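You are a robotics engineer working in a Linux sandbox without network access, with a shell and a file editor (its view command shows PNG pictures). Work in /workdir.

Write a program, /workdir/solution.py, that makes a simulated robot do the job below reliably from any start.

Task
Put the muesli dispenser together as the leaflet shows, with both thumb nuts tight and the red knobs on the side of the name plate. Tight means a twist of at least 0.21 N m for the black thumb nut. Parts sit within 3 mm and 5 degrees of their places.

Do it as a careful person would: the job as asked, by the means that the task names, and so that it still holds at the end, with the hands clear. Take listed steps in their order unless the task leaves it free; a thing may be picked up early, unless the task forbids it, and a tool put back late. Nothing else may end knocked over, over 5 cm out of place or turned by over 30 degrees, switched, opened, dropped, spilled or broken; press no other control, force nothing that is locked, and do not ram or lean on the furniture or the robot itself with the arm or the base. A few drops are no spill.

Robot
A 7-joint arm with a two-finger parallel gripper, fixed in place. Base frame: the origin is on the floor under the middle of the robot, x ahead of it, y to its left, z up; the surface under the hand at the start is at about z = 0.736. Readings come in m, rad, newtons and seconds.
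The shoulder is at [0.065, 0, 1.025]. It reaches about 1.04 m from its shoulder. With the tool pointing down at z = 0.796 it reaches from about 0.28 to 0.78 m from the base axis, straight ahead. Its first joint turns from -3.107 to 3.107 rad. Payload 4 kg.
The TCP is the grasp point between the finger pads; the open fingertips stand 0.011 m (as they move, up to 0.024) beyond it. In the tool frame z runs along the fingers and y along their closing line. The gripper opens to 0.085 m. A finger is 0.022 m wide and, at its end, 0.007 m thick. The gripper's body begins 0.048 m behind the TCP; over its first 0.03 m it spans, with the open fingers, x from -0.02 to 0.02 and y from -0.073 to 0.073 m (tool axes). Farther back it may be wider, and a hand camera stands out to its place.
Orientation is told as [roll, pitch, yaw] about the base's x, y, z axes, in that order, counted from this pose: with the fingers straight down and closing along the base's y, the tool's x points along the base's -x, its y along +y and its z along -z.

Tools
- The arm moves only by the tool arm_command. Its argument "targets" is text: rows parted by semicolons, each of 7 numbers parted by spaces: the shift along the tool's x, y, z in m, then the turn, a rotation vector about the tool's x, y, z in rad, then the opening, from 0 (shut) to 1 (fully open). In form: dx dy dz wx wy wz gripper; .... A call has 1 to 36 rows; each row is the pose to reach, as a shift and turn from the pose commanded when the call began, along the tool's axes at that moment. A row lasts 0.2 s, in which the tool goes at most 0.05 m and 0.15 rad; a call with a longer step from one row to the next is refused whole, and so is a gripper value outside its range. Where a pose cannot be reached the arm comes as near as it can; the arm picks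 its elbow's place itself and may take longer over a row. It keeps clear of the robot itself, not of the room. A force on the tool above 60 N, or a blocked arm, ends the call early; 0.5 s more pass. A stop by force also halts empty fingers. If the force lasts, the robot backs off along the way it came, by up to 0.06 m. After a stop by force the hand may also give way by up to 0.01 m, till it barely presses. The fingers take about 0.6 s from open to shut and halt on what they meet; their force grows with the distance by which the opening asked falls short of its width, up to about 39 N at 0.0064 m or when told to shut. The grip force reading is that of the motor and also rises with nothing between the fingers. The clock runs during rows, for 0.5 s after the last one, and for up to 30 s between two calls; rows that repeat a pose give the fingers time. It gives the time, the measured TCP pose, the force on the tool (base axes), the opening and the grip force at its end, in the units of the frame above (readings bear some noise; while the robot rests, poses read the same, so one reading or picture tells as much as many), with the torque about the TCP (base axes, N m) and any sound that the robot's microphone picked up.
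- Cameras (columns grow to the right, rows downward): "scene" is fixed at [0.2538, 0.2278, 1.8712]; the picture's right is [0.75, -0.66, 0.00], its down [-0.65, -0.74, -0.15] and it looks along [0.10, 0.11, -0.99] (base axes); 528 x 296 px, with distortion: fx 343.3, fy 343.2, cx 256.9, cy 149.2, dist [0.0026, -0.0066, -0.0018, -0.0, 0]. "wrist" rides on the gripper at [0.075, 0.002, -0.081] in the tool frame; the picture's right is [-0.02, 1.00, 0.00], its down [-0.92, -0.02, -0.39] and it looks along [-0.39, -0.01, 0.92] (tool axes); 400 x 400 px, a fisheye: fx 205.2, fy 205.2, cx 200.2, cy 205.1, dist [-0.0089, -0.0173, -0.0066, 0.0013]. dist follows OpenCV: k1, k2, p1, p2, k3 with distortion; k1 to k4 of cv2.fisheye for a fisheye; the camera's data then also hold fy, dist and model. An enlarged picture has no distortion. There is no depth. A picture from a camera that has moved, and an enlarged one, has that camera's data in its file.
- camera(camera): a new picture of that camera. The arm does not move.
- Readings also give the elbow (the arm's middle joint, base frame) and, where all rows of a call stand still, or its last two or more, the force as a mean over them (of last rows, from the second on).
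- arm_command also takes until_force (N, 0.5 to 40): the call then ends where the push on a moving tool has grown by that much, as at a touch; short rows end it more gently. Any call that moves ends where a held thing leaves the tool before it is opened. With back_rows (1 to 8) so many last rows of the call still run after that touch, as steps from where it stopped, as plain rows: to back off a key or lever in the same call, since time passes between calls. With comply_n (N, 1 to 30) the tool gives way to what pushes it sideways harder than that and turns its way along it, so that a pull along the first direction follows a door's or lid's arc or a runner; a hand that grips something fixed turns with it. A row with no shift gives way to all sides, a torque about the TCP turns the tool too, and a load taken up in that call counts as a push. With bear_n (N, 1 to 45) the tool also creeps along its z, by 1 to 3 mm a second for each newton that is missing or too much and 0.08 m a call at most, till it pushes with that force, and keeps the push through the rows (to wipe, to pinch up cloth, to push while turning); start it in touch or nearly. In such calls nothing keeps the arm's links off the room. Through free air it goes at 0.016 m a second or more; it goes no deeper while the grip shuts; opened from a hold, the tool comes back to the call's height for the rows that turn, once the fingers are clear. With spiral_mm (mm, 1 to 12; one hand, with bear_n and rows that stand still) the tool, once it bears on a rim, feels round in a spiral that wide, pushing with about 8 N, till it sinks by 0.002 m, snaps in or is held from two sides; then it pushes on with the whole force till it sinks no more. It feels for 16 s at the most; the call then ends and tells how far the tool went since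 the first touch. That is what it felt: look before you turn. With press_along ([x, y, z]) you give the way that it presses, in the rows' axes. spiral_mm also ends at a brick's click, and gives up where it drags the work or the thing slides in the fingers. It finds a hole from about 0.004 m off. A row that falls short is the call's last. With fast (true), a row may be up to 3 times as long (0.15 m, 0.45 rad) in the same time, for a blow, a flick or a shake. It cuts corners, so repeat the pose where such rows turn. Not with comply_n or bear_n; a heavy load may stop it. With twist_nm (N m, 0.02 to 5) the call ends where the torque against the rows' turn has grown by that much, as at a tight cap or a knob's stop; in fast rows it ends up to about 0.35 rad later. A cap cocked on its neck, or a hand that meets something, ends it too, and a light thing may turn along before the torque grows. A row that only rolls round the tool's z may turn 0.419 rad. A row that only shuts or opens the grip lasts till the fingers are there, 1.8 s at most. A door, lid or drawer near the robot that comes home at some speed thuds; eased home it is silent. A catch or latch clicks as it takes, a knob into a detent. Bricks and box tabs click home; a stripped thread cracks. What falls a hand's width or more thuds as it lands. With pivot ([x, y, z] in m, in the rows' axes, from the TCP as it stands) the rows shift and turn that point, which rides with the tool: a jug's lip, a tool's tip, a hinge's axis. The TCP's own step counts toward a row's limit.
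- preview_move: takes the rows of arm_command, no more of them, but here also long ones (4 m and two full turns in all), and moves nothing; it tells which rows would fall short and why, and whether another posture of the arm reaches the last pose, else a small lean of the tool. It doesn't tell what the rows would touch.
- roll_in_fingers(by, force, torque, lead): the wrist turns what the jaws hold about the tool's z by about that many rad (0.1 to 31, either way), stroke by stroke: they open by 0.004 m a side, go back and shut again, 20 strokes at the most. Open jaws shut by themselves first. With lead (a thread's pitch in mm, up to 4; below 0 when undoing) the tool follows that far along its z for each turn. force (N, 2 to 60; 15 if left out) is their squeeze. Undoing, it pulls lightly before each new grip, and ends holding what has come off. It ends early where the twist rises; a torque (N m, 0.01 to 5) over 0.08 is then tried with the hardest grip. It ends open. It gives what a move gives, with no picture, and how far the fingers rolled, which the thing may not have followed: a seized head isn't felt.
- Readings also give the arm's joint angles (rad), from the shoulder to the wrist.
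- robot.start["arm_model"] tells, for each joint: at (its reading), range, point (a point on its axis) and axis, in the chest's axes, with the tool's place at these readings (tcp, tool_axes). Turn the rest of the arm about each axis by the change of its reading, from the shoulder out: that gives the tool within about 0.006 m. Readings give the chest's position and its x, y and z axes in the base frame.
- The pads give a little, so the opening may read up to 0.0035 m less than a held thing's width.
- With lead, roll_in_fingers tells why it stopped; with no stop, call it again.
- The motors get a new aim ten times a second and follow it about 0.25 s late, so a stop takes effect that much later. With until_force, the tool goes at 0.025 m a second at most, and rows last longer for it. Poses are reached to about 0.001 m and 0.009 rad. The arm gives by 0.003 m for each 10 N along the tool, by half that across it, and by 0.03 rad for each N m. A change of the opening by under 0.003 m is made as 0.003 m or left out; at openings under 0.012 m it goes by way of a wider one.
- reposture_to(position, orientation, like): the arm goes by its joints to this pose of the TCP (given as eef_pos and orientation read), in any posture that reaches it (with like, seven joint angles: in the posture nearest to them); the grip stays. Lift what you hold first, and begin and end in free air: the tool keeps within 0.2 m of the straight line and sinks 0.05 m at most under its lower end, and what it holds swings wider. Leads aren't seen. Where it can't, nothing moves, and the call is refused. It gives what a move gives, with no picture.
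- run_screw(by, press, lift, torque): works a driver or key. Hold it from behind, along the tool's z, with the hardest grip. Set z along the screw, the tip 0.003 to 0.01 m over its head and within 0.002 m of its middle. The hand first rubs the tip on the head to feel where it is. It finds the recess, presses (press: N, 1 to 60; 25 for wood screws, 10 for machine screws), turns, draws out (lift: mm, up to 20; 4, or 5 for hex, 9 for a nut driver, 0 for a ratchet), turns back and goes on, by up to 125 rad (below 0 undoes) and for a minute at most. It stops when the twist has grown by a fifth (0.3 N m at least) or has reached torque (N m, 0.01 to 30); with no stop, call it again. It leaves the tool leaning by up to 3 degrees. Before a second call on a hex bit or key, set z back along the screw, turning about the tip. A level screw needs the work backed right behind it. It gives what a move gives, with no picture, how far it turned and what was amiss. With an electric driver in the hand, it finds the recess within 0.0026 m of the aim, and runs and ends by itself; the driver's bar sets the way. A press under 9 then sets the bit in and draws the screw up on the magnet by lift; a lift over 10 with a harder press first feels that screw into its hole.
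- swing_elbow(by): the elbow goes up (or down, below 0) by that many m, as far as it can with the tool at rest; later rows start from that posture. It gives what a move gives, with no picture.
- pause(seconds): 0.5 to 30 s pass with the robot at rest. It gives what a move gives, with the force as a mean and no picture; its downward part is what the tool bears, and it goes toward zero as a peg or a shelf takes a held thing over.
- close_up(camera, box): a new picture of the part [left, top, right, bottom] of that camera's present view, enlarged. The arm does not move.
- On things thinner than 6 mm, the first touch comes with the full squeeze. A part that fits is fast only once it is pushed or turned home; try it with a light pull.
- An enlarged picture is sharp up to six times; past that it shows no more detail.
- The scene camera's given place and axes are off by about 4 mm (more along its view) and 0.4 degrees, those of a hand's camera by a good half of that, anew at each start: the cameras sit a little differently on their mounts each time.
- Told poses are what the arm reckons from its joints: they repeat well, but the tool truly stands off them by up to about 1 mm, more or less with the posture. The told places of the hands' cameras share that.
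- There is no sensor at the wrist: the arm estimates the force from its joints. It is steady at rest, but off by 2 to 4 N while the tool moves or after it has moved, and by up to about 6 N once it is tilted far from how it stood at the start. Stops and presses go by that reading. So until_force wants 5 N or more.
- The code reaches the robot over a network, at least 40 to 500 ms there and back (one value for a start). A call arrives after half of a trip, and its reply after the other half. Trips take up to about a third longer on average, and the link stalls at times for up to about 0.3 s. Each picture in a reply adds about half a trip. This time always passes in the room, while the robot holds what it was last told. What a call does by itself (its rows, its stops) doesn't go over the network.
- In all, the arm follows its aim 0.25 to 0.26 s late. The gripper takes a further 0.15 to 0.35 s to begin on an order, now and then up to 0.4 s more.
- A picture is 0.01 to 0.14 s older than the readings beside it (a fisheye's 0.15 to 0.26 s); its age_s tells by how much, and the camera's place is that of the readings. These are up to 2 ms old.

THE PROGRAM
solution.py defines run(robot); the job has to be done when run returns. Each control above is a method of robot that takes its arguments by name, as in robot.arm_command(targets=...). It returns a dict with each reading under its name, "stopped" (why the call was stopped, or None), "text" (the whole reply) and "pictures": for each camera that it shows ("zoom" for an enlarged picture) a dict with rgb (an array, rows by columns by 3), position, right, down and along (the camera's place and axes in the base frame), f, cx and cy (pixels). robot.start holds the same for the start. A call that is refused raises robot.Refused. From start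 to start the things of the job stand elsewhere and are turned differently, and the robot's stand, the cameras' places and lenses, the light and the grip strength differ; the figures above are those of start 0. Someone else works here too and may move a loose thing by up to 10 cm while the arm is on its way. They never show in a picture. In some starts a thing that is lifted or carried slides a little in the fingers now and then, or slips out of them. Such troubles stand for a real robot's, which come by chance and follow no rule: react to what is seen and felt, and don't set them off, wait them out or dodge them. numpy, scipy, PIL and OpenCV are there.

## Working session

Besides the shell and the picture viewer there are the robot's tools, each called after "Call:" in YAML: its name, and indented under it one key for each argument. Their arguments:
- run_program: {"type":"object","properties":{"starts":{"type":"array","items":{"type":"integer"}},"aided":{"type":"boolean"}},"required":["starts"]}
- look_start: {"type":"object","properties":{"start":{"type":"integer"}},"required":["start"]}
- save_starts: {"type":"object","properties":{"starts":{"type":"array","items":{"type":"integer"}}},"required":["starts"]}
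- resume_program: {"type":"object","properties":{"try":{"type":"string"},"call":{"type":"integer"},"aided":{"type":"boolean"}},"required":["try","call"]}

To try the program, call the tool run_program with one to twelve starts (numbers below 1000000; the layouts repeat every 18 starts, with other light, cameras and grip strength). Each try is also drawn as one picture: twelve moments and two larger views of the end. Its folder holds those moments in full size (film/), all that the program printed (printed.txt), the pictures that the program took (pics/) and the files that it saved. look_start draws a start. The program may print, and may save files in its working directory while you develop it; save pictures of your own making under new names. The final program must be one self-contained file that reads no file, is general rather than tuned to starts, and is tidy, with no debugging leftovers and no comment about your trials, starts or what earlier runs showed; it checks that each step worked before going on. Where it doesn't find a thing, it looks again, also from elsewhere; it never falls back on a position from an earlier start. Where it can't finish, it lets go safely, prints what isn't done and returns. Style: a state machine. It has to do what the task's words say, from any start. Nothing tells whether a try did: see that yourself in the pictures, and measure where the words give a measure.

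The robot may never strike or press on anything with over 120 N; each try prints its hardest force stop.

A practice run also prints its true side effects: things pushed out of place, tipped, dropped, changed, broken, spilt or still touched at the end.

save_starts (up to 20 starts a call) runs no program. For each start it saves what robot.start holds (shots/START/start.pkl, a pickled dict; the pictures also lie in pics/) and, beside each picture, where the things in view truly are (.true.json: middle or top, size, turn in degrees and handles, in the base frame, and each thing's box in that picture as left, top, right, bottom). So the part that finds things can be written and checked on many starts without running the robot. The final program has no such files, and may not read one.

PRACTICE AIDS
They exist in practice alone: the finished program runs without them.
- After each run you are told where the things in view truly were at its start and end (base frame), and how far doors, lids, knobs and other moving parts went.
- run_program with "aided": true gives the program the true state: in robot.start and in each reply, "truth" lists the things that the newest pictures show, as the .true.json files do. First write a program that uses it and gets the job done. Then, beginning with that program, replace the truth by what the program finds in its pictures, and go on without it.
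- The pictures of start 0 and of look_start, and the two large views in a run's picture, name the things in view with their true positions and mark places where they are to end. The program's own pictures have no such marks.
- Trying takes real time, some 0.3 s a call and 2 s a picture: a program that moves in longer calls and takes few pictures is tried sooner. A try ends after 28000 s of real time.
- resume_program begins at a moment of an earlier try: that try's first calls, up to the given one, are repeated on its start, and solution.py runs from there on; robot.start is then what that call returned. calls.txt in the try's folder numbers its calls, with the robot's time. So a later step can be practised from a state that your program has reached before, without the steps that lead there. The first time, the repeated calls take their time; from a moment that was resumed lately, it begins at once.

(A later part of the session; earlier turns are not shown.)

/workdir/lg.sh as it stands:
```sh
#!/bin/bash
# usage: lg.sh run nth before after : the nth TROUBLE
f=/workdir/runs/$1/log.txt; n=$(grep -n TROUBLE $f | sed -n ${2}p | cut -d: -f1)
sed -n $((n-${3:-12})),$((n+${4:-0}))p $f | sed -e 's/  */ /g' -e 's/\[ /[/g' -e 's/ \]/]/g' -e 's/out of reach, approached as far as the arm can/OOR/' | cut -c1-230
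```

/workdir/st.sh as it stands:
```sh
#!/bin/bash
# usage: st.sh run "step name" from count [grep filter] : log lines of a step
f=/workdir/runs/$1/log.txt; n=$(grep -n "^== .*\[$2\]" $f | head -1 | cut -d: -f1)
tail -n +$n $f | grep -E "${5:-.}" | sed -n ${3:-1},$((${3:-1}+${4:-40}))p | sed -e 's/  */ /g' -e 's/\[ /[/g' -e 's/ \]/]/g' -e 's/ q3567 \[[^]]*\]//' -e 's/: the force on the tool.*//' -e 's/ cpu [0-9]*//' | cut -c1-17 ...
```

Call:
run_program:
  starts: [270,275,276,277,278,279,280,281,282,283,284,285]
  aided: true

```text
start 270: the program ran to its end; ended at 1303 s after 626 calls; force stops 0; side effects: none; picture: runs/031_start270/film.png
truly, at the start (base frame, m): muesli dispenser base middle [0.434, 0.416, 0.81], turned -33.0 degrees; crumb pan middle [0.097, 0.465, 0.745], turned -49.0 degrees; wire grate middle [0.521, 0.098, 0.752], turned -58.0 degrees; dispenser deck middle [0.334, 0.282, 0.741], turned 160.0 degrees; portion chute middle [0.324, 0.624, 0.781], turned -127.0 degrees; paddle wheel middle [0.055, 0.697, 0.754], turned -166.0 degrees; muesli hopper middle [0.216, 0.684, 0.804], turned -48.0 degrees; muesli hopper lid middle [0.201, 0.55, 0.754], turned -2.0 degrees; portion chute middle [0.683, 0.059, 0.781], turned -175.0 degrees; paddle wheel middle [0.56, 0.211, 0.754], turned -144.0 degrees; muesli hopper middle [0.8, 0.356, 0.804], turned 71.0 degrees; muesli hopper lid middle [0.727, 0.189, 0.754], turned 24.0 degrees; black thumb nut middle [0.154, 0.764, 0.744], turned 10.0 degrees; black thumb nut middle [0.446, 0.047, 0.744], turned -69.0 degrees
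truly, at the end (base frame, m): muesli dispenser base middle [0.433, 0.416, 0.81], turned -33.0 degrees; crumb pan middle [0.433, 0.416, 0.759], turned 147.0 degrees; wire grate middle [0.433, 0.415, 0.77], turned -33.0 degrees; dispenser deck middle [0.434, 0.415, 0.87], turned 147.0 degrees; portion chute middle [0.482, 0.383, 0.892], turned 147.0 degrees; paddle wheel middle [0.473, 0.371, 0.901], turned -33.0 degrees; muesli hopper middle [0.386, 0.446, 0.994], turned -111.0 degrees; muesli hopper lid middle [0.386, 0.447, 1.072], turned -15.0 degrees; portion chute middle [0.385, 0.446, 0.892], turned 147.0 degrees; paddle wheel middle [0.378, 0.435, 0.901], turned -33.0 degrees; muesli hopper middle [0.482, 0.382, 0.994], turned 104.0 degrees; muesli hopper lid middle [0.482, 0.383, 1.072], turned 51.0 degrees; black thumb nut middle [0.546, 0.341, 0.883], turned -103.0 degrees; black thumb nut middle [0.321, 0.49, 0.883], turned 180.0 degrees
The dispenser is put together.

start 275: the program ran to its end; ended at 1409 s after 601 calls; force stops 0; side effects: none; picture: runs/031_start275/film.png
truly, at the start (base frame, m): muesli dispenser base middle [0.512, 0.026, 0.809], turned -86.0 degrees; crumb pan middle [0.276, 0.331, 0.747], turned 105.0 degrees; wire grate middle [0.412, -0.406, 0.754], turned 95.0 degrees; dispenser deck middle [0.359, -0.002, 0.743], turned -79.0 degrees; portion chute middle [0.544, 0.361, 0.781], turned 154.0 degrees; paddle wheel middle [0.4, 0.402, 0.756], turned 168.0 degrees; muesli hopper middle [0.678, 0.42, 0.803], turned -132.0 degrees; muesli hopper lid middle [0.43, 0.265, 0.756], turned -78.0 degrees; portion chute middle [0.658, -0.053, 0.781], turned -176.0 degrees; paddle wheel middle [0.518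, -0.382, 0.756], turned 0.0 degrees; muesli hopper middle [0.655, -0.364, 0.803], turned 16.0 degrees; muesli hopper lid middle [0.586, -0.227, 0.756], turned -71.0 degrees; black thumb nut middle [0.6, 0.182, 0.746], turned 9.0 degrees; black thumb nut middle [0.723, -0.223, 0.746], turned -176.0 degrees; muesli dispenser leaflet middle [0.814, 0.078, 0.882], turned -79.0 degrees
truly, at the end (base frame, m): muesli dispenser base middle [0.511, 0.026, 0.809], turned -86.0 degrees; crumb pan middle [0.511, 0.026, 0.76], turned -86.0 degrees; wire grate middle [0.511, 0.026, 0.771], turned 94.0 degrees; dispenser deck middle [0.511, 0.026, 0.867], turned -86.0 degrees; portion chute middle [0.507, 0.081, 0.888], turned 95.0 degrees; paddle wheel middle [0.501, -0.029, 0.896], turned -86.0 degrees; muesli hopper middle [0.515, -0.029, 0.984], turned -142.0 degrees; muesli hopper lid middle [0.508, 0.081, 1.059], turned -102.0 degrees; portion chute middle [0.515, -0.029, 0.888], turned -86.0 degrees; paddle wheel middle [0.494, 0.08, 0.896], turned -85.0 degrees; muesli hopper middle [0.508, 0.08, 0.984], turned 94.0 degrees; muesli hopper lid middle [0.515, -0.029, 1.059], turned -65.0 degrees; black thumb nut middle [0.52, -0.102, 0.879], turned 139.0 degrees; black thumb nut middle [0.502, 0.154, 0.879], turned 18.0 degrees
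grasp: the fingers missed
The dispenser is put together.

start 276: the program ran to its end; ended at 1252 s after 616 calls; force stops 0; side effects: none; picture: runs/031_start276/film.png
truly, at the start (base frame, m): muesli dispenser base middle [0.487, 0.25, 0.819], turned -62.0 degrees; crumb pan middle [0.145, 0.415, 0.757], turned -56.0 degrees; wire grate middle [0.634, -0.143, 0.763], turned -45.0 degrees; dispenser deck middle [0.358, 0.12, 0.753], turned -45.0 degrees; portion chute middle [0.585, 0.377, 0.791], turned 67.0 degrees; paddle wheel middle [0.544, 0.457, 0.766], turned 122.0 degrees; muesli hopper middle [0.393, 0.573, 0.813], turned -56.0 degrees; muesli hopper lid middle [0.316, 0.457, 0.765], turned -50.0 degrees; portion chute middle [0.824, -0.172, 0.791], turned -125.0 degrees; paddle wheel middle [0.728, 0.22, 0.766], turned -107.0 degrees; muesli hopper middle [0.873, -0.012, 0.813], turned -122.0 degrees; muesli hopper lid middle [0.601, 0.044, 0.765], turned -44.0 degrees; black thumb nut middle [0.184, 0.526, 0.756], turned 148.0 degrees; black thumb nut middle [0.505, -0.064, 0.756], turned 170.0 degrees
truly, at the end (base frame, m): muesli dispenser base middle [0.486, 0.25, 0.819], turned -62.0 degrees; crumb pan middle [0.486, 0.249, 0.77], turned -62.0 degrees; wire grate middle [0.487, 0.25, 0.781], turned -62.0 degrees; dispenser deck middle [0.487, 0.251, 0.876], turned -62.0 degrees; portion chute middle [0.461, 0.299, 0.897], turned 118.0 degrees; paddle wheel middle [0.501, 0.195, 0.906], turned -63.0 degrees; muesli hopper middle [0.462, 0.3, 0.994], turned -71.0 degrees; muesli hopper lid middle [0.461, 0.3, 1.068], turned -64.0 degrees; portion chute middle [0.512, 0.201, 0.897], turned -63.0 degrees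; paddle wheel middle [0.45, 0.293, 0.906], turned -62.0 degrees; muesli hopper middle [0.513, 0.2, 0.994], turned -105.0 degrees; muesli hopper lid middle [0.513, 0.202, 1.068], turned -14.0 degrees; black thumb nut middle [0.546, 0.136, 0.889], turned 160.0 degrees; black thumb nut middle [0.427, 0.363, 0.889], turned -79.0 degrees
The dispenser is put together.

start 277: the program ran to its end; ended at 1235 s after 633 calls; force stops 0; side effects: none; picture: runs/031_start277/film.png
truly, at the start (base frame, m): muesli dispenser base middle [0.475, -0.234, 0.801], turned 80.0 degrees; crumb pan middle [0.347, 0.096, 0.741], turned -100.0 degrees; wire grate middle [0.275, -0.458, 0.748], turned -89.0 degrees; dispenser deck middle [0.321, -0.196, 0.738], turned -100.0 degrees; portion chute middle [0.67, -0.033, 0.775], turned -22.0 degrees; paddle wheel middle [0.477, 0.206, 0.75], turned 75.0 degrees; muesli hopper middle [0.743, 0.065, 0.796], turned 45.0 degrees; muesli hopper lid middle [0.554, 0.06, 0.75], turned -102.0 degrees; portion chute middle [0.578, -0.471, 0.775], turned 179.0 degrees; paddle wheel middle [0.359, -0.649, 0.75], turned 3.0 degrees; muesli hopper middle [0.539, -0.636, 0.796], turned 131.0 degrees; muesli hopper lid middle [0.422, -0.482, 0.75], turned -102.0 degrees; black thumb nut middle [0.716, 0.177, 0.74], turned 178.0 degrees; black thumb nut middle [0.68, -0.527, 0.74], turned 173.0 degrees; muesli dispenser leaflet middle [0.783, -0.281, 0.875], turned -99.0 degrees
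truly, at the end (base frame, m): muesli dispenser base middle [0.475, -0.234, 0.801], turned 80.0 degrees; crumb pan middle [0.475, -0.234, 0.754], turned 80.0 degrees; wire grate middle [0.475, -0.234, 0.764], turned -100.0 degrees; dispenser deck middle [0.475, -0.234, 0.858], turned -100.0 degrees; portion chute middle [0.484, -0.182, 0.878], turned -100.0 degrees; paddle wheel middle [0.479, -0.289, 0.886], turned 80.0 degrees; muesli hopper middle [0.466, -0.288, 0.972], turned 23.0 degrees; muesli hopper lid middle [0.466, -0.288, 1.044], turned -151.0 degrees; portion chute middle [0.466, -0.287, 0.878], turned -100.0 degrees; paddle wheel middle [0.498, -0.183, 0.886], turned 80.0 degrees; muesli hopper middle [0.486, -0.181, 0.972], turned 130.0 degrees; muesli hopper lid middle [0.485, -0.182, 1.044], turned -84.0 degrees; black thumb nut middle [0.453, -0.357, 0.87], turned -87.0 degrees; black thumb nut middle [0.496, -0.111, 0.87], turned 84.0 degrees
The dispenser is put together.

start 278: the program ran to its end; ended at 1448 s after 761 calls; force stops 0; side effects: none; picture: runs/031_start278/film.png
truly, at the start (base frame, m): muesli dispenser base middle [0.522, 0.229, 0.809], turned -45.0 degrees; crumb pan middle [0.233, 0.308, 0.748], turned -43.0 degrees; wire grate middle [0.615, -0.05, 0.755], turned 102.0 degrees; dispenser deck middle [0.4, 0.105, 0.745], turned 138.0 degrees; portion chute middle [0.632, 0.35, 0.782], turned 100.0 degrees; paddle wheel middle [0.235, 0.483, 0.757], turned -49.0 degrees; muesli hopper middle [0.266, 0.626, 0.803], turned -128.0 degrees; muesli hopper lid middle [0.386, 0.457, 0.757], turned -39.0 degrees; portion chute middle [0.703, 0.226, 0.782], turned -73.0 degrees; paddle wheel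 middle [0.754, -0.196, 0.757], turned 85.0 degrees; muesli hopper middle [0.928, -0.05, 0.803], turned -33.0 degrees; muesli hopper lid middle [0.79, 0.09, 0.757], turned -63.0 degrees; black thumb nut middle [0.481, 0.625, 0.748], turned -139.0 degrees; black thumb nut middle [0.745, -0.02, 0.748], turned -90.0 degrees
truly, at the end (base frame, m): muesli dispenser base middle [0.522, 0.229, 0.809], turned -45.0 degrees; crumb pan middle [0.522, 0.228, 0.762], turned -45.0 degrees; wire grate middle [0.522, 0.229, 0.772], turned 135.0 degrees; dispenser deck middle [0.521, 0.228, 0.866], turned 135.0 degrees; portion chute middle [0.56, 0.19, 0.886], turned 135.0 degrees; paddle wheel middle [0.474, 0.258, 0.895], turned -45.0 degrees; muesli hopper middle [0.56, 0.19, 0.981], turned 66.0 degrees; muesli hopper lid middle [0.484, 0.266, 1.054], turned -69.0 degrees; portion chute middle [0.483, 0.266, 0.886], turned -45.0 degrees; paddle wheel middle [0.551, 0.182, 0.895], turned -45.0 degrees; muesli hopper middle [0.483, 0.266, 0.981], turned 14.0 degrees; muesli hopper lid middle [0.561, 0.191, 1.054], turned -57.0 degrees; black thumb nut middle [0.611, 0.14, 0.878], turned 170.0 degrees; black thumb nut middle [0.432, 0.317, 0.878], turned -73.0 degrees
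bring: stopped in row 6: the held thing left the tool; the commanded pose is now the measured one
bring: stopped in row 9: the held thing left the tool; the commanded pose is now the measured one
approach: the arm fell short
set_down: stopped in row 12: the held thing left the tool; the commanded pose is now the measured one
The dispenser is put together.

start 279: the program ran to its end; ended at 1408 s after 633 calls; force stops 0; side effects: none; picture: runs/031_start279/film.png
truly, at the start (base frame, m): muesli dispenser base middle [0.551, 0.161, 0.814], turned -74.0 degrees; crumb pan middle [0.311, 0.406, 0.75], turned -79.0 degrees; wire grate middle [0.5, -0.266, 0.756], turned 150.0 degrees; dispenser deck middle [0.375, 0.012, 0.746], turned 109.0 degrees; portion chute middle [0.692, 0.16, 0.785], turned 39.0 degrees; paddle wheel middle [0.478, 0.545, 0.759], turned -80.0 degrees; muesli hopper middle [0.62, 0.495, 0.808], turned 138.0 degrees; muesli hopper lid middle [0.484, 0.38, 0.758], turned -74.0 degrees; portion chute middle [0.681, -0.082, 0.785], turned -76.0 degrees; paddle wheel middle [0.67, -0.331, 0.759], turned -176.0 degrees; muesli hopper middle [0.79, -0.195, 0.808], turned 138.0 degrees; muesli hopper lid middle [0.561, -0.073, 0.758], turned -71.0 degrees; black thumb nut middle [0.327, 0.634, 0.749], turned -59.0 degrees; black thumb nut middle [0.738, -0.055, 0.749], turned -44.0 degrees; muesli dispenser leaflet middle [0.849, 0.201, 0.884], turned -80.0 degrees
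truly, at the end (base frame, m): muesli dispenser base middle [0.55, 0.161, 0.814], turned -74.0 degrees; crumb pan middle [0.551, 0.16, 0.763], turned -74.0 degrees; wire grate middle [0.552, 0.161, 0.774], turned -73.0 degrees; dispenser deck middle [0.551, 0.16, 0.874], turned 106.0 degrees; portion chute middle [0.567, 0.106, 0.896], turned 106.0 degrees; paddle wheel middle [0.522, 0.211, 0.904], turned -74.0 degrees; muesli hopper middle [0.534, 0.216, 0.996], turned 93.0 degrees; muesli hopper lid middle [0.567, 0.105, 1.073], turned -112.0 degrees; portion chute middle [0.535, 0.215, 0.896], turned -74.0 degrees; paddle wheel middle [0.554, 0.103, 0.905], turned -74.0 degrees; muesli hopper middle [0.566, 0.106, 0.996], turned -167.0 degrees; muesli hopper lid middle [0.535, 0.216, 1.073], turned -52.0 degrees; black thumb nut middle [0.513, 0.288, 0.887], turned -69.0 degrees; black thumb nut middle [0.588, 0.033, 0.887], turned 113.0 degrees
bring: stopped in row 6: the held thing left the tool; the commanded pose is now the measured one
The dispenser is put together.

start 280: the program ran to its end; ended at 1476 s after 687 calls; force stops 0; side effects: none; picture: runs/031_start280/film.png
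truly, at the start (base frame, m): muesli dispenser base middle [0.593, 0.107, 0.82], turned -78.0 degrees; crumb pan middle [0.388, 0.394, 0.757], turned -91.0 degrees; wire grate middle [0.474, -0.24, 0.764], turned 98.0 degrees; dispenser deck middle [0.446, 0.041, 0.753], turned -95.0 degrees; portion chute middle [0.725, 0.164, 0.792], turned -79.0 degrees; paddle wheel middle [0.396, 0.606, 0.766], turned 135.0 degrees; muesli hopper middle [0.618, 0.558, 0.814], turned 93.0 degrees; muesli hopper lid middle [0.62, 0.414, 0.766], turned -122.0 degrees; portion chute middle [0.743, -0.101, 0.792], turned 70.0 degrees; paddle wheel middle [0.647, -0.259, 0.766], turned 122.0 degrees; muesli hopper middle [0.802, -0.259, 0.814], turned 26.0 degrees; muesli hopper lid middle [0.629, -0.118, 0.766], turned -97.0 degrees; black thumb nut middle [0.275, 0.523, 0.756], turned -77.0 degrees; black thumb nut middle [0.694, -0.192, 0.756], turned -136.0 degrees
truly, at the end (base frame, m): muesli dispenser base middle [0.593, 0.107, 0.82], turned -78.0 degrees; crumb pan middle [0.592, 0.107, 0.771], turned 102.0 degrees; wire grate middle [0.593, 0.107, 0.781], turned 101.0 degrees; dispenser deck middle [0.593, 0.107, 0.878], turned -79.0 degrees; portion chute middle [0.581, 0.161, 0.9], turned -79.0 degrees; paddle wheel middle [0.59, 0.05, 0.908], turned -79.0 degrees; muesli hopper middle [0.604, 0.052, 0.998], turned 61.0 degrees; muesli hopper lid middle [0.603, 0.052, 1.073], turned -164.0 degrees; portion chute middle [0.603, 0.052, 0.9], turned 101.0 degrees; paddle wheel middle [0.568, 0.159, 0.908], turned -79.0 degrees; muesli hopper middle [0.581, 0.161, 0.998], turned 65.0 degrees; muesli hopper lid middle [0.581, 0.162, 1.073], turned -56.0 degrees; black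 thumb nut middle [0.567, 0.234, 0.891], turned 107.0 degrees; black thumb nut middle [0.619, -0.02, 0.891], turned 75.0 degrees
grasp: the fingers missed
The dispenser is put together.

start 281: the program ran to its end; ended at 1533 s after 704 calls; force stops 0; side effects: none; picture: runs/031_start281/film.png
truly, at the start (base frame, m): muesli dispenser base middle [0.575, 0.112, 0.802], turned -62.0 degrees; crumb pan middle [0.304, 0.279, 0.741], turned -65.0 degrees; wire grate middle [0.577, -0.236, 0.748], turned -61.0 degrees; dispenser deck middle [0.46, 0.04, 0.738], turned -67.0 degrees; portion chute middle [0.357, 0.459, 0.775], turned 178.0 degrees; paddle wheel middle [0.489, 0.639, 0.75], turned 17.0 degrees; muesli hopper middle [0.529, 0.444, 0.796], turned 90.0 degrees; muesli hopper lid middle [0.426, 0.306, 0.75], turned -64.0 degrees; portion chute middle [0.694, 0.189, 0.775], turned -81.0 degrees; paddle wheel middle [0.842, -0.183, 0.75], turned 111.0 degrees; muesli hopper middle [0.979, -0.092, 0.796], turned -10.0 degrees; muesli hopper lid middle [0.686, -0.065, 0.75], turned -180.0 degrees; black thumb nut middle [0.303, 0.54, 0.74], turned -55.0 degrees; black thumb nut middle [0.745, -0.216, 0.74], turned -10.0 degrees; muesli dispenser leaflet middle [0.858, 0.258, 0.87], turned -62.0 degrees
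truly, at the end (base frame, m): muesli dispenser base middle [0.572, 0.11, 0.802], turned -62.0 degrees; crumb pan middle [0.573, 0.11, 0.754], turned 117.0 degrees; wire grate middle [0.572, 0.11, 0.765], turned -63.0 degrees; dispenser deck middle [0.573, 0.11, 0.859], turned -62.0 degrees; portion chute middle [0.548, 0.158, 0.879], turned 118.0 degrees; paddle wheel middle [0.586, 0.057, 0.888], turned -63.0 degrees; muesli hopper middle [0.548, 0.157, 0.974], turned 57.0 degrees; muesli hopper lid middle [0.598, 0.062, 1.047], turned -92.0 degrees; portion chute middle [0.598, 0.062, 0.879], turned -63.0 degrees; paddle wheel middle [0.536, 0.152, 0.888], turned -63.0 degrees; muesli hopper middle [0.598, 0.062, 0.974], turned 35.0 degrees; muesli hopper lid middle [0.548, 0.158, 1.047], turned -154.0 degrees; black thumb nut middle [0.514, 0.222, 0.871], turned 71.0 degrees; black thumb nut middle [0.63, -0.001, 0.871], turned 77.0 degrees
align: the part has slid too far in the fingers
bring: stopped in row 5: the held thing left the tool; the commanded pose is now the measured one
The dispenser is put together.

start 282: the program ran to its end; ended at 1272 s after 654 calls; force stops 0; side effects: none; picture: runs/031_start282/film.png
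truly, at the start (base frame, m): muesli dispenser base middle [0.457, 0.333, 0.809], turned -47.0 degrees; crumb pan middle [0.126, 0.493, 0.746], turned -69.0 degrees; wire grate middle [0.472, 0.014, 0.753], turned -53.0 degrees; dispenser deck middle [0.297, 0.257, 0.742], turned -41.0 degrees; portion chute middle [0.283, 0.533, 0.781], turned 26.0 degrees; paddle wheel middle [0.286, 0.618, 0.755], turned 135.0 degrees; muesli hopper middle [0.388, 0.643, 0.803], turned 38.0 degrees; muesli hopper lid middle [0.138, 0.705, 0.755], turned 41.0 degrees; portion chute middle [0.724, 0.207, 0.781], turned -13.0 degrees; paddle wheel middle [0.657, -0.016, 0.755], turned 134.0 degrees; muesli hopper middle [0.79, 0.093, 0.803], turned -153.0 degrees; muesli hopper lid middle [0.608, 0.134, 0.755], turned 0.0 degrees; black thumb nut middle [0.434, 0.729, 0.745], turned 9.0 degrees; black thumb nut middle [0.676, -0.157, 0.745], turned 89.0 degrees
truly, at the end (base frame, m): muesli dispenser base middle [0.457, 0.332, 0.809], turned -47.0 degrees; crumb pan middle [0.457, 0.332, 0.759], turned 133.0 degrees; wire grate middle [0.456, 0.332, 0.77], turned 133.0 degrees; dispenser deck middle [0.457, 0.332, 0.868], turned -47.0 degrees; portion chute middle [0.419, 0.374, 0.89], turned -48.0 degrees; paddle wheel middle [0.486, 0.282, 0.898], turned -47.0 degrees; muesli hopper middle [0.419, 0.373, 0.989], turned -55.0 degrees; muesli hopper lid middle [0.495, 0.291, 1.065], turned -20.0 degrees; portion chute middle [0.495, 0.29, 0.89], turned -47.0 degrees; paddle wheel middle [0.409, 0.365, 0.898], turned -48.0 degrees; muesli hopper middle [0.496, 0.29, 0.989], turned -108.0 degrees; muesli hopper lid middle [0.419, 0.374, 1.065], turned 32.0 degrees; black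 thumb nut middle [0.546, 0.236, 0.881], turned 146.0 degrees; black thumb nut middle [0.367, 0.429, 0.881], turned -122.0 degrees
approach: the chute is not where it was
The dispenser is put together.

start 283: the program ran to its end; ended at 2219 s after 917 calls; force stops 0; side effects: md hopper0 on the floor; picture: runs/031_start283/film.png
truly, at the start (base frame, m): muesli dispenser base middle [0.453, -0.241, 0.817], turned -112.0 degrees; crumb pan middle [0.392, 0.118, 0.752], turned -113.0 degrees; wire grate middle [0.218, -0.482, 0.759], turned -108.0 degrees; dispenser deck middle [0.294, -0.186, 0.748], turned -110.0 degrees; portion chute middle [0.645, -0.165, 0.788], turned 43.0 degrees; paddle wheel middle [0.579, 0.187, 0.761], turned 51.0 degrees; muesli hopper middle [0.698, 0.171, 0.811], turned -22.0 degrees; muesli hopper lid middle [0.537, 0.02, 0.761], turned -115.0 degrees; portion chute middle [0.616, -0.258, 0.788], turned -140.0 degrees; paddle wheel middle [0.407, -0.65, 0.761], turned 179.0 degrees; muesli hopper middle [0.529, -0.607, 0.811], turned -137.0 degrees; muesli hopper lid middle [0.375, -0.456, 0.761], turned -123.0 degrees; black thumb nut middle [0.501, 0.261, 0.751], turned -103.0 degrees; black thumb nut middle [0.317, -0.7, 0.751], turned -129.0 degrees; muesli dispenser leaflet middle [0.769, -0.32, 0.884], turned -105.0 degrees
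truly, at the end (base frame, m): muesli dispenser base middle [0.453, -0.241, 0.817], turned -112.0 degrees; crumb pan middle [0.452, -0.241, 0.766], turned 68.0 degrees; wire grate middle [0.453, -0.241, 0.777], turned -112.0 degrees; dispenser deck middle [0.453, -0.241, 0.877], turned -112.0 degrees; portion chute middle [0.431, -0.295, 0.899], turned 67.0 degrees; paddle wheel middle [0.419, -0.289, 0.908], turned -113.0 degrees; muesli hopper middle [1.041, 0.695, 0.053], turned -31.0 degrees; muesli hopper lid middle [0.537, 0.02, 0.761], turned -115.0 degrees; portion chute middle [0.475, -0.188, 0.899], turned -112.0 degrees; paddle wheel middle [0.462, -0.182, 0.908], turned -112.0 degrees; muesli hopper middle [0.474, -0.188, 1.0], turned -115.0 degrees; muesli hopper lid middle [0.375, -0.456, 0.761], turned -123.0 degrees; black thumb nut middle [0.504, -0.117, 0.89], turned 7.0 degrees; black thumb nut middle [0.402, -0.365, 0.89], turned 39.0 degrees
bring: stopped in row 6: the held thing left the tool; the commanded pose is now the measured one
approach: the pan is not where it was
bring: stopped in row 6: the held thing left the tool; the commanded pose is now the measured one
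set_down: stopped in row 34: the held thing left the tool; the commanded pose is now the measured one
bring: stopped in row 8: the held thing left the tool; the commanded pose is now the measured one
find_parts: not in sight: hopper
find_parts: not in sight: hopper
approach: the hopper is not where it was
find_parts: not in sight: hopper
find_parts: not in sight: hopper
approach: the arm fell short
survey: the arm fell short
approach: the hopper is not where it was
find_parts: not in sight: hopper
Not done: right hopper, left lid, right lid

start 284: the program ran to its end; ended at 1383 s after 616 calls; force stops 0; side effects: none; picture: runs/031_start284/film.png
truly, at the start (base frame, m): muesli dispenser base middle [0.487, 0.348, 0.806], turned -47.0 degrees; crumb pan middle [0.138, 0.412, 0.745], turned 132.0 degrees; wire grate middle [0.529, -0.007, 0.751], turned -48.0 degrees; dispenser deck middle [0.349, 0.213, 0.741], turned -52.0 degrees; portion chute middle [0.177, 0.647, 0.778], turned 111.0 degrees; paddle wheel middle [0.214, 0.56, 0.753], turned -62.0 degrees; muesli hopper middle [0.398, 0.737, 0.8], turned -102.0 degrees; muesli hopper lid middle [0.296, 0.475, 0.753], turned -38.0 degrees; portion chute middle [0.72, 0.277, 0.778], turned -81.0 degrees; paddle wheel middle [0.747, 0.02, 0.753], turned 105.0 degrees; muesli hopper middle [0.852, 0.214, 0.8], turned 58.0 degrees; muesli hopper lid middle [0.641, 0.187, 0.753], turned -157.0 degrees; black thumb nut middle [0.529, 0.534, 0.744], turned 156.0 degrees; black thumb nut middle [0.624, 0.029, 0.744], turned 164.0 degrees
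truly, at the end (base frame, m): muesli dispenser base middle [0.487, 0.348, 0.806], turned -47.0 degrees; crumb pan middle [0.487, 0.348, 0.758], turned -47.0 degrees; wire grate middle [0.487, 0.348, 0.768], turned 133.0 degrees; dispenser deck middle [0.487, 0.348, 0.863], turned -47.0 degrees; portion chute middle [0.45, 0.388, 0.883], turned 133.0 degrees; paddle wheel middle [0.441, 0.378, 0.892], turned -47.0 degrees; muesli hopper middle [0.45, 0.387, 0.979], turned -102.0 degrees; muesli hopper lid middle [0.45, 0.387, 1.052], turned -58.0 degrees; portion chute middle [0.524, 0.308, 0.883], turned -47.0 degrees; paddle wheel middle [0.515, 0.3, 0.892], turned -47.0 degrees; muesli hopper middle [0.525, 0.308, 0.979], turned 73.0 degrees; muesli hopper lid middle [0.524, 0.308, 1.052], turned -124.0 degrees; black thumb nut middle [0.574, 0.255, 0.875], turned -29.0 degrees; black thumb nut middle [0.4, 0.44, 0.875], turned 61.0 degrees
The dispenser is put together.

start 285: the program ran to its end; ended at 1196 s after 617 calls; force stops 0; side effects: none; picture: runs/031_start285/film.png
truly, at the start (base frame, m): muesli dispenser base middle [0.38, 0.429, 0.807], turned -36.0 degrees; crumb pan middle [0.007, 0.512, 0.747], turned -44.0 degrees; wire grate middle [0.591, 0.033, 0.754], turned 131.0 degrees; dispenser deck middle [0.255, 0.287, 0.743], turned 137.0 degrees; portion chute middle [0.363, 0.636, 0.781], turned 85.0 degrees; paddle wheel middle [-0.111, 0.678, 0.756], turned -4.0 degrees; muesli hopper middle [0.127, 0.805, 0.802], turned 122.0 degrees; muesli hopper lid middle [0.178, 0.626, 0.755], turned -144.0 degrees; portion chute middle [0.468, 0.505, 0.781], turned -39.0 degrees; paddle wheel middle [0.739, 0.136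, 0.756], turned -127.0 degrees; muesli hopper middle [0.726, 0.354, 0.802], turned -23.0 degrees; muesli hopper lid middle [0.498, 0.201, 0.755], turned -65.0 degrees; black thumb nut middle [0.091, 0.645, 0.746], turned 125.0 degrees; black thumb nut middle [0.408, 0.147, 0.746], turned 48.0 degrees
truly, at the end (base frame, m): muesli dispenser base middle [0.38, 0.429, 0.807], turned -36.0 degrees; crumb pan middle [0.38, 0.428, 0.76], turned 143.0 degrees; wire grate middle [0.381, 0.428, 0.77], turned 144.0 degrees; dispenser deck middle [0.38, 0.429, 0.864], turned 144.0 degrees; portion chute middle [0.423, 0.396, 0.884], turned 144.0 degrees; paddle wheel middle [0.415, 0.386, 0.893], turned -37.0 degrees; muesli hopper middle [0.423, 0.396, 0.979], turned 104.0 degrees; muesli hopper lid middle [0.336, 0.46, 1.051], turned -153.0 degrees; portion chute middle [0.337, 0.461, 0.884], turned -37.0 degrees; paddle wheel middle [0.329, 0.451, 0.893], turned -37.0 degrees; muesli hopper middle [0.336, 0.461, 0.979], turned -17.0 degrees; muesli hopper lid middle [0.424, 0.397, 1.051], turned -43.0 degrees; black thumb nut middle [0.279, 0.503, 0.876], turned -69.0 degrees; black thumb nut middle [0.48, 0.354, 0.876], turned -68.0 degrees
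grasp: the fingers missed
The dispenser is put together.
```

```bash
cd /workdir; cat tmp/a.txt tmp/b.txt; cat dev/slips2.py; ./st.sh 031_start283 "right hopper" 1 34
```

```text
nut (90,0,0):X133=2 (90,0,0):ouD=13 (90,0,0):rouD=3 (90,0,0):ruD=1 (90,0,0):uD=9 (180,0,0):ouD=19 (180,0,0):rouD=2 (180,0,0):soouD=1 (180,0,0):souD=1 t689
lid (149,0,0):X109=1 (149,0,0):X135=1 (149,0,0):X136=1 (149,0,0):X142=1 (149,0,0):oD=23 (149,0,0):soD=1 (180,0,0):oD=23 t994
chute (0,90,0):D=2 (0,90,0):ouD=7 (0,90,0):souD=1 (0,90,0):uD=8 (90,0,0):X109=1 (90,0,0):ouD=10 (90,0,0):uD=5 (180,0,0):oouD=3 (180,0,0):ouD=14 t608
hopper (62.4,0,0):X116=1 (62.4,0,0):X137=1 (62.4,0,0):ouD=5 (62.4,0,0):uD=14 (90,0,0):ouD=5 (90,0,0):srouD=1 (90,0,0):uD=11 (180,0,0):ouD=13 t258
import re,sys,glob,numpy as np
rows=[]
for f in sorted(glob.glob('/workdir/runs/0[12]*/log.txt')):
    st=''; Ls=open(f).read().split('\n')
    for i,l in enumerate(Ls):
        m=re.match(r'== (\w+) \[(.*?)\]',l)
        if m: st,name=m.groups()
        m=re.match(r'\s+c(\d+) t(\d+) \w+.*?\[\s*([-\d.]+)\s+([-\d.]+)\s+([-\d.]+)',l)
        if m:
            p=[float(x) for x in m.groups()]
            if st=='grasp': p0=p
            if 'left the tool' in l:
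                k=name.split()[-1]
                nx=[x for x in Ls[i:i+40] if x.startswith('## NEWPLACE '+k) or x.startswith('  found '+k)][:1]
                s=''
                if nx:
                    c=np.array(re.search(r'\[(.*?)\]',nx[0]).group(1).split(),float); t=re.search(r'(tilt|lean) (\d+)',nx[0]).group(2)
                    r=np.array(p[2:4])-(60,0); r/=np.linalg.norm(r); d=c[:2]-p[2:4]
                    s='out %.0f side %.0f t%s'%(d@r,d@(-r[1],r[0]),t)
                rows.append('%s %s %s dt%d dz%.0f dxy%.0f %s'%(k,f.split('/')[-2][:3]+f.split('/')[-2][9:],st[:4],p[1]-p0[1],p[4]-p0[4],np.hypot(p[2]-p0[2],p[3]-p0[3]),s))
print('\n'.join(sorted(rows)))
== choose [right hopper] call 734
== plan [right hopper] call 734
== approach [right hopper] call 734
 grip hopper cost 1.00 w 61.5 polar [-82. 734. 780. -11. -25. -23.] ASIDE
 c735 t1705 arm_ [163.1 -727.5 932.3] F [0. -0. 1.] Tz 0.39 w20.9 g0 
 c736 t1707 arm_ [163.1 -727.6 932.6] F [0. 0. 2.] Tz 0.37 w79.7 g0 
 fit_part146 hopper 0.07/654 moved [0.6 5.1 -1.2] [4.9 0. 2.5] true [-324.4 -589.7 -203.] tilt 0/62.4 yaw 0.9 
!! TROUBLE approach right hopper the hopper is not where it was
== recover [right hopper] call 739
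 c740 t1713 arm_ 15 [163.8 -727. 992.4] F [0. -1. -0.] Tz 0.11 w79.7 g0 
== look_about [right hopper] call 740
 c741 t1716 arm_ [43.1 -620.1 1133.7] F [2. -0. 1.] Tz 0.08 w79.7 g0 
 c743 t1718 arm_ [130.4 -616.1 1133.] F [-1. 1. 1.] Tz 0.37 w79.7 g0 
 c745 t1721 arm_ [215.3 -600.2 1132.7] F [-0. -0. 0.] Tz 0.43 w79.7 g0 
== review [right hopper] call 746
== find_parts [right hopper] call 746
== survey [right hopper] call 746
 c747 t1744 arm_ [623.1 205.7 1131.3] F [-1. -1. 2.] Tz 0.26 w79.7 g0 
 c750 t1748 arm_ [660. -20.8 1133.7] F [1. 1. 1.] Tz 0.21 w79.7 g0 
 c753 t1752 arm_ [607.6 -243.3 1133.6] F [2. 1. 1.] Tz 0.31 w79.7 g0 
 c756 t1756 arm_ [476.8 -432.2 1133.] F [2. 2. 0.] Tz 0.05 w79.7 g0 
 c759 t1760 arm_ [285. -556.2 1133.9] F [2. 1. 1.] Tz 0.37 w79.7 g0 
 c762 t1764 arm_ [60.1 -600.9 1132.1] F [2. -1. 1.] Tz 0.21 w79.7 g0 
 c765 t1768 arm_ [85.7 -349.1 1132.5] F [1. -2. 2.] Tz 0.39 w79.7 g0 
 c767 t1771 arm_ [275.3 -275.3 1133.6] F [-0. -0. 1.] Tz 0.22 w79.7 g0 
 c769 t1774 arm_ [392.1 -107.8 1133.2] F [0. -1. -1.] Tz 0.17 w79.7 g0 
 c770 t1776 swin 0.3 [392.1 -107.9 1133.3] F [1. -1. -1.] Tz 0.17 w79.7 g0 EXTRA {'out of reach, approached as far as the arm can': 'row 1'}
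 c772 t1779 arm_ [396. 96.7 1133.1] F [1. -1. -0.] Tz 0.23 w79.7 g0 
 c773 t1781 swin 0.3 [396. 96.7 1133.2] F [1. 1. 0.] Tz 0.30 w79.7 g0 EXTRA {'out of reach, approached as far as the arm can': 'row 1'}
== review [right hopper] call 774
== find_parts [right hopper] call 774
!! TROUBLE find_parts right hopper not in sight: hopper
== recover [right hopper] call 774
 c775 t1814 arm_ 15 [396.4 97.1 1153.6] F [-1. 0. -1.] Tz 0.13 w79.7 g0 
== survey [right hopper] call 775
```

```bash
cd /workdir; sed -i "s#runs/0\[12\]\*#runs/0[123]*#" dev/slips2.py; python3 dev/slips2.py; grep -n "TROUBLE" runs/031_start283/log.txt | cut -c1-100; ./lg.sh 031_start283 5 14 12
```

```text
chute 017115 brin dt4 dz170 dxy21 out 48 side -1 t36
chute 019148 brin dt6 dz169 dxy83 out 82 side 67 t90
chute 019152 lift dt2 dz59 dxy1 out -7 side 57 t90
chute 020165 lift dt2 dz58 dxy1 out -1 side -117 t90
chute 024213 lift dt2 dz48 dxy0 out -1 side 2 t0
chute 025230 brin dt5 dz171 dxy6 out 113 side 70 t90
deck 01418 brin dt6 dz177 dxy168 out -48 side -33 t38
deck 019148 lift dt2 dz59 dxy1 out -2 side 2 t0
deck 019150 brin dt6 dz170 dxy1 out -7 side 17 t0
deck 022192 brin dt4 dz135 dxy1 out -2 side 1 t0
deck 025224 lift dt1 dz60 dxy1 out -2 side -1 t0
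grate 0102 set_ dt4 dz32 dxy1 
grate 015115 set_ dt46 dz34 dxy3 out -70 side 38 t0
grate 017115 brin dt4 dz158 dxy0 out 46 side -35 t0
grate 017122 lift dt1 dz56 dxy1 out -72 side 42 t0
grate 024219 lift dt2 dz60 dxy0 out -52 side 54 t0
grate 025231 lift dt2 dz55 dxy1 out -49 side 66 t0
grate 027243 brin dt7 dz157 dxy1 out -86 side 11 t0
grate 027243 lift dt2 dz52 dxy0 
grate 029173 lift dt2 dz60 dxy0 out 68 side -37 t0
grate 031279 brin dt6 dz180 dxy1 out -85 side 12 t0
grate 031283 brin dt7 dz169 dxy1 out 1 side 11 t0
hopper 018131 brin dt8 dz370 dxy226 out -2 side 217 t90
hopper 018137 lift dt2 dz58 dxy0 out 46 side -108 t90
hopper 020173 brin dt11 dz210 dxy22 out 5 side -89 t62
hopper 022181 set_ dt7 dz250 dxy55 out -85 side 156 t90
hopper 024203 brin dt8 dz356 dxy152 out 56 side 35 t0
hopper 031278 brin dt5 dz174 dxy37 out 7 side 128 t92
hopper 031278 set_ dt16 dz385 dxy874 out 110 side 195 t180
hopper 031283 brin dt7 dz210 dxy39 out 376 side 452 t137
lid 016108 brin dt9 dz371 dxy149 out 2 side -29 t0
lid 016108 lift dt2 dz59 dxy1 out -1 side -0 t0
lid 016108 lift dt2 dz61 dxy0 out -15 side -3 t0
lid 018136 brin dt7 dz352 dxy111 out 22 side 1 t0
lid 019146 lift dt1 dz56 dxy0 out -1 side -1 t0
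lid 019150 brin dt7 dz278 dxy1 out 1 side 0 t0
lid 019150 lift dt2 dz55 dxy0 out 1 side -0 t0
lid 020168 brin dt7 dz220 dxy0 out 3 side -1 t0
lid 020170 brin dt5 dz164 dxy0 out -1 side -1 t0
lid 020170 brin dt5 dz202 dxy3 out 2 side -0 t0
lid 020173 brin dt6 dz164 dxy1 out -4 side 2 t0
lid 031281 brin dt5 dz147 dxy0 out -2 side -6 t0
nut 015108 star dt20 dz149 dxy566 out 153 side -74 t90
nut 016111 lift dt2 dz60 dxy1 out 18 side 42 t0
nut 017122 set_ dt5 dz29 dxy1 out -38 side 15 t90
nut 022194 lift dt2 dz60 dxy0 out -33 side 14 t180
pan 01418 lift dt1 dz60 dxy1 out 29 side -32 t0
pan 01423 brin dt8 dz170 dxy175 out 4 side 107 t19
pan 015111 alig dt14 dz34 dxy377 out -47 side 17 t0
pan 016111 brin dt8 dz137 dxy376 out -45 side 12 t2
pan 016111 lift dt3 dz60 dxy1 out -35 side 8 t0
pan 019148 lift dt1 dz58 dxy2 out -40 side 26 t0
pan 019150 brin dt10 dz147 dxy384 out -52 side 4 t3
pan 024212 lift dt2 dz60 dxy1 out -30 side 24 t0
pan 024213 lift dt2 dz55 dxy0 out 31 side -39 t0
pan 024219 brin dt6 dz172 dxy113 out -85 side 71 t0
pan 029241 brin dt8 dz145 dxy0 out 1 side 5 t0
pan 031278 brin dt6 dz165 dxy0 out -27 side 5 t0
pan 031283 brin dt6 dz160 dxy1 out -43 side 37 t0
wheel 016114 lift dt2 dz54 dxy0 out 40 side 5 t0
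wheel 018131 brin dt10 dz191 dxy240 out -119 side -44 t60
wheel 018131 lift dt2 dz61 dxy0 out -25 side -23 t0
wheel 018135 lift dt2 dz55 dxy1 out 23 side -29 t0
wheel 018137 set_ dt7 dz179 dxy80 out -175 side -84 t120
wheel 018138 brin dt4 dz169 dxy3 out 86 side -9 t90
wheel 018138 brin dt5 dz162 dxy1 out -14 side 68 t180
wheel 019146 brin dt6 dz186 dxy80 out -24 side 6 t0
wheel 020170 brin dt4 dz153 dxy1 out 25 side -20 t0
wheel 022185 lift dt2 dz52 dxy0 out -11 side 15 t120
wheel 022185 lift dt2 dz58 dxy1 out -47 side 16 t60
wheel 022192 set_ dt8 dz177 dxy21 out 89 side -39 t180
wheel 024203 brin dt4 dz150 dxy1 out -16 side 20 t0
wheel 024216 lift dt1 dz57 dxy0 out 6 side -37 t0
wheel 025227 lift dt2 dz60 dxy1 out 15 side -6 t60
wheel 025230 set_ dt9 dz169 dxy92 out 48 side -100 t180
wheel 031283 set_ dt11 dz72 dxy99 out 22 side 201 t60
57:!! TROUBLE bring pan stopped in row 6: the held thing left the tool; the commanded pose is now th
81:!! TROUBLE approach pan the pan is not where it was
159:!! TROUBLE bring grate stopped in row 6: the held thing left the tool; the commanded pose is now
651:!! TROUBLE set_down right wheel stopped in row 34: the held thing left the tool; the commanded p
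749:!! TROUBLE bring left hopper stopped in row 8: the held thing left the tool; the commanded pose 
774:!! TROUBLE find_parts left hopper not in sight: hopper
790:!! TROUBLE find_parts left hopper not in sight: hopper
862:!! TROUBLE approach right hopper the hopper is not where it was
886:!! TROUBLE find_parts right hopper not in sight: hopper
904:!! TROUBLE find_parts right hopper not in sight: hopper
934:!! TROUBLE approach right hopper the arm fell short
945:!! TROUBLE survey right hopper the arm fell short
972:!! TROUBLE approach right hopper the hopper is not where it was
996:!! TROUBLE find_parts right hopper not in sight: hopper
 grip hopper cost 0.00 w 3.0 polar [19. 663. 876. 0. -0. -4.] 
 c591 t1349 arm_ [681.7 214.8 1028.3] F [1. 1. 0.] Tz 0.24 w25.7 g0 q3567 [0.2 -0.2 1.9 -0.] 
 c592 t1351 arm_ [681.8 214.6 1028.4] F [1. 1. 0.] Tz 0.24 w20.9 g0 q3567 [0.2 -0.2 1.9 -0.] 
 fit_part131 hopper 0.84/1237 moved [-0.6 0.2 -0.] [0. -0. -0.4] true [-0.1 0. -0.7] tilt 0/0.0 yaw 6.6 
 c596 t1355 arm_ [685.5 217.8 937.] F [0. 1. 1.] Tz 0.21 w20.9 g0 q3567 [0.2 -0.2 1.5 -0.] 
 fit_part132 hopper 0.82/2245 moved [-0.1 0.1 -0.] [0. -0. -0.6] true [-0.2 0.1 -0.8] tilt 0/0.0 yaw 5.9 
== grasp [left hopper] call 599 cpu 113
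 c600 t1360 arm_ 10 [685.7 217.5 875.9] F [0. 2. 2.] Tz 0.23 w20.9 g0 q3567 [0.2 -0.2 1.4 -0.] 
 c601 t1362 arm_ [685.6 217.7 876.7] F [1. 2. 3.] Tz 0.22 w4.1 g34 q3567 [0.2 -0.2 1.4 -0.] 
== lift [left hopper] call 601 cpu 113
 c602 t1364 arm_ [685.2 217.2 936.5] F [1. 0. -3.] Tz 0.08 w4.1 g34 q3567 [0.2 -0.2 1.5 -0.] 
 fit_load133 hopper 0.89/664 moved [-1.5 0.9 0.3] [-0. -0.2 -0.3] true [-0.6 -0.3 -0.1] tilt 0/0.4 yaw 6.5 
== bring [left hopper] call 605 cpu 114
 c606 t1369 arm_ [650. 202.7 1086.2] F [2. 1. 1.] Tz 0.29 w0.0 g31 q3567 [0.2 -0.2 1.9 -0.1] STOP in row 8: the held thing left the tool; the commanded pose is now the measured one EXTRA {'heard': 'thud'}
!! TROUBLE bring left hopper stopped in row 8: the held thing left the tool; the commanded pose is now the measured one
== recover [left hopper] call 606 cpu 114
## NEWPLACE hopper [859. 752. 87.] yaw 32.0 tilt 137 call 607
 c607 t1371 arm_ [649.8 202.8 1086.] F [0. -0. 1.] Tz 0.23 w20.9 g0 q3567 [0.2 -0.2 1.9 -0.1] EXTRA {'heard': 'thud'}
## NEWPLACE hopper [1041. 695. 53.] yaw -31.0 tilt 90 call 608
 c608 t1375 arm_ 15 [613.1 189.6 1146.] F [-1. 1. 1.] Tz 0.24 w20.9 g0 q3567 [0.2 -0.1 2. -0.1] 
== look_about [left hopper] call 608 cpu 114
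 c609 t1378 arm_ [557.7 38.9 1133.1] F [1. 2. 1.] Tz 0.10 w20.9 g0 q3567 [0.2 -0.1 1.3 0.1] 
 c611 t1381 arm_ [659.3 157.1 1132.7] F [0. -1. 1.] Tz 0.27 w20.9 g0 q3567 [0.2 -0.1 1.5 0.1] 
 c613 t1384 arm_ [513.1 209.7 1133.4] F [1. 0. -1.] Tz 0.07 w20.9 g0 q3567 [0.1 -0. 1.3 0.] 
== review [left hopper] call 614 cpu 114
== find_parts [left hopper] call 614 cpu 114
== survey [left hopper] call 614 cpu 129
```

```bash
cd /workdir && wc -l src/*.py && grep -n "tumbles" src/*.py
```

```text
   102 src/a_geom.py
   202 src/b_shape.py
   195 src/c_parts.py
   163 src/c_parts2.py
   295 src/d_vision.py
   216 src/e_search.py
   204 src/f_arm.py
   236 src/g_plan.py
   755 src/h_job.py
  2368 total
src/c_parts2.py:34:    One that tumbles would fall toward the side on which it is held.
src/c_parts2.py:47:    tumbles: bool = False
src/c_parts2.py:69:        Site((108.5, 0, 12), X, 2.6, 6.2, leans(40), 1.0)), most_tilt=65, plain=0.45, tumbles=True),
src/g_plan.py:120:                if KINDS[part.kind].tumbles:
```

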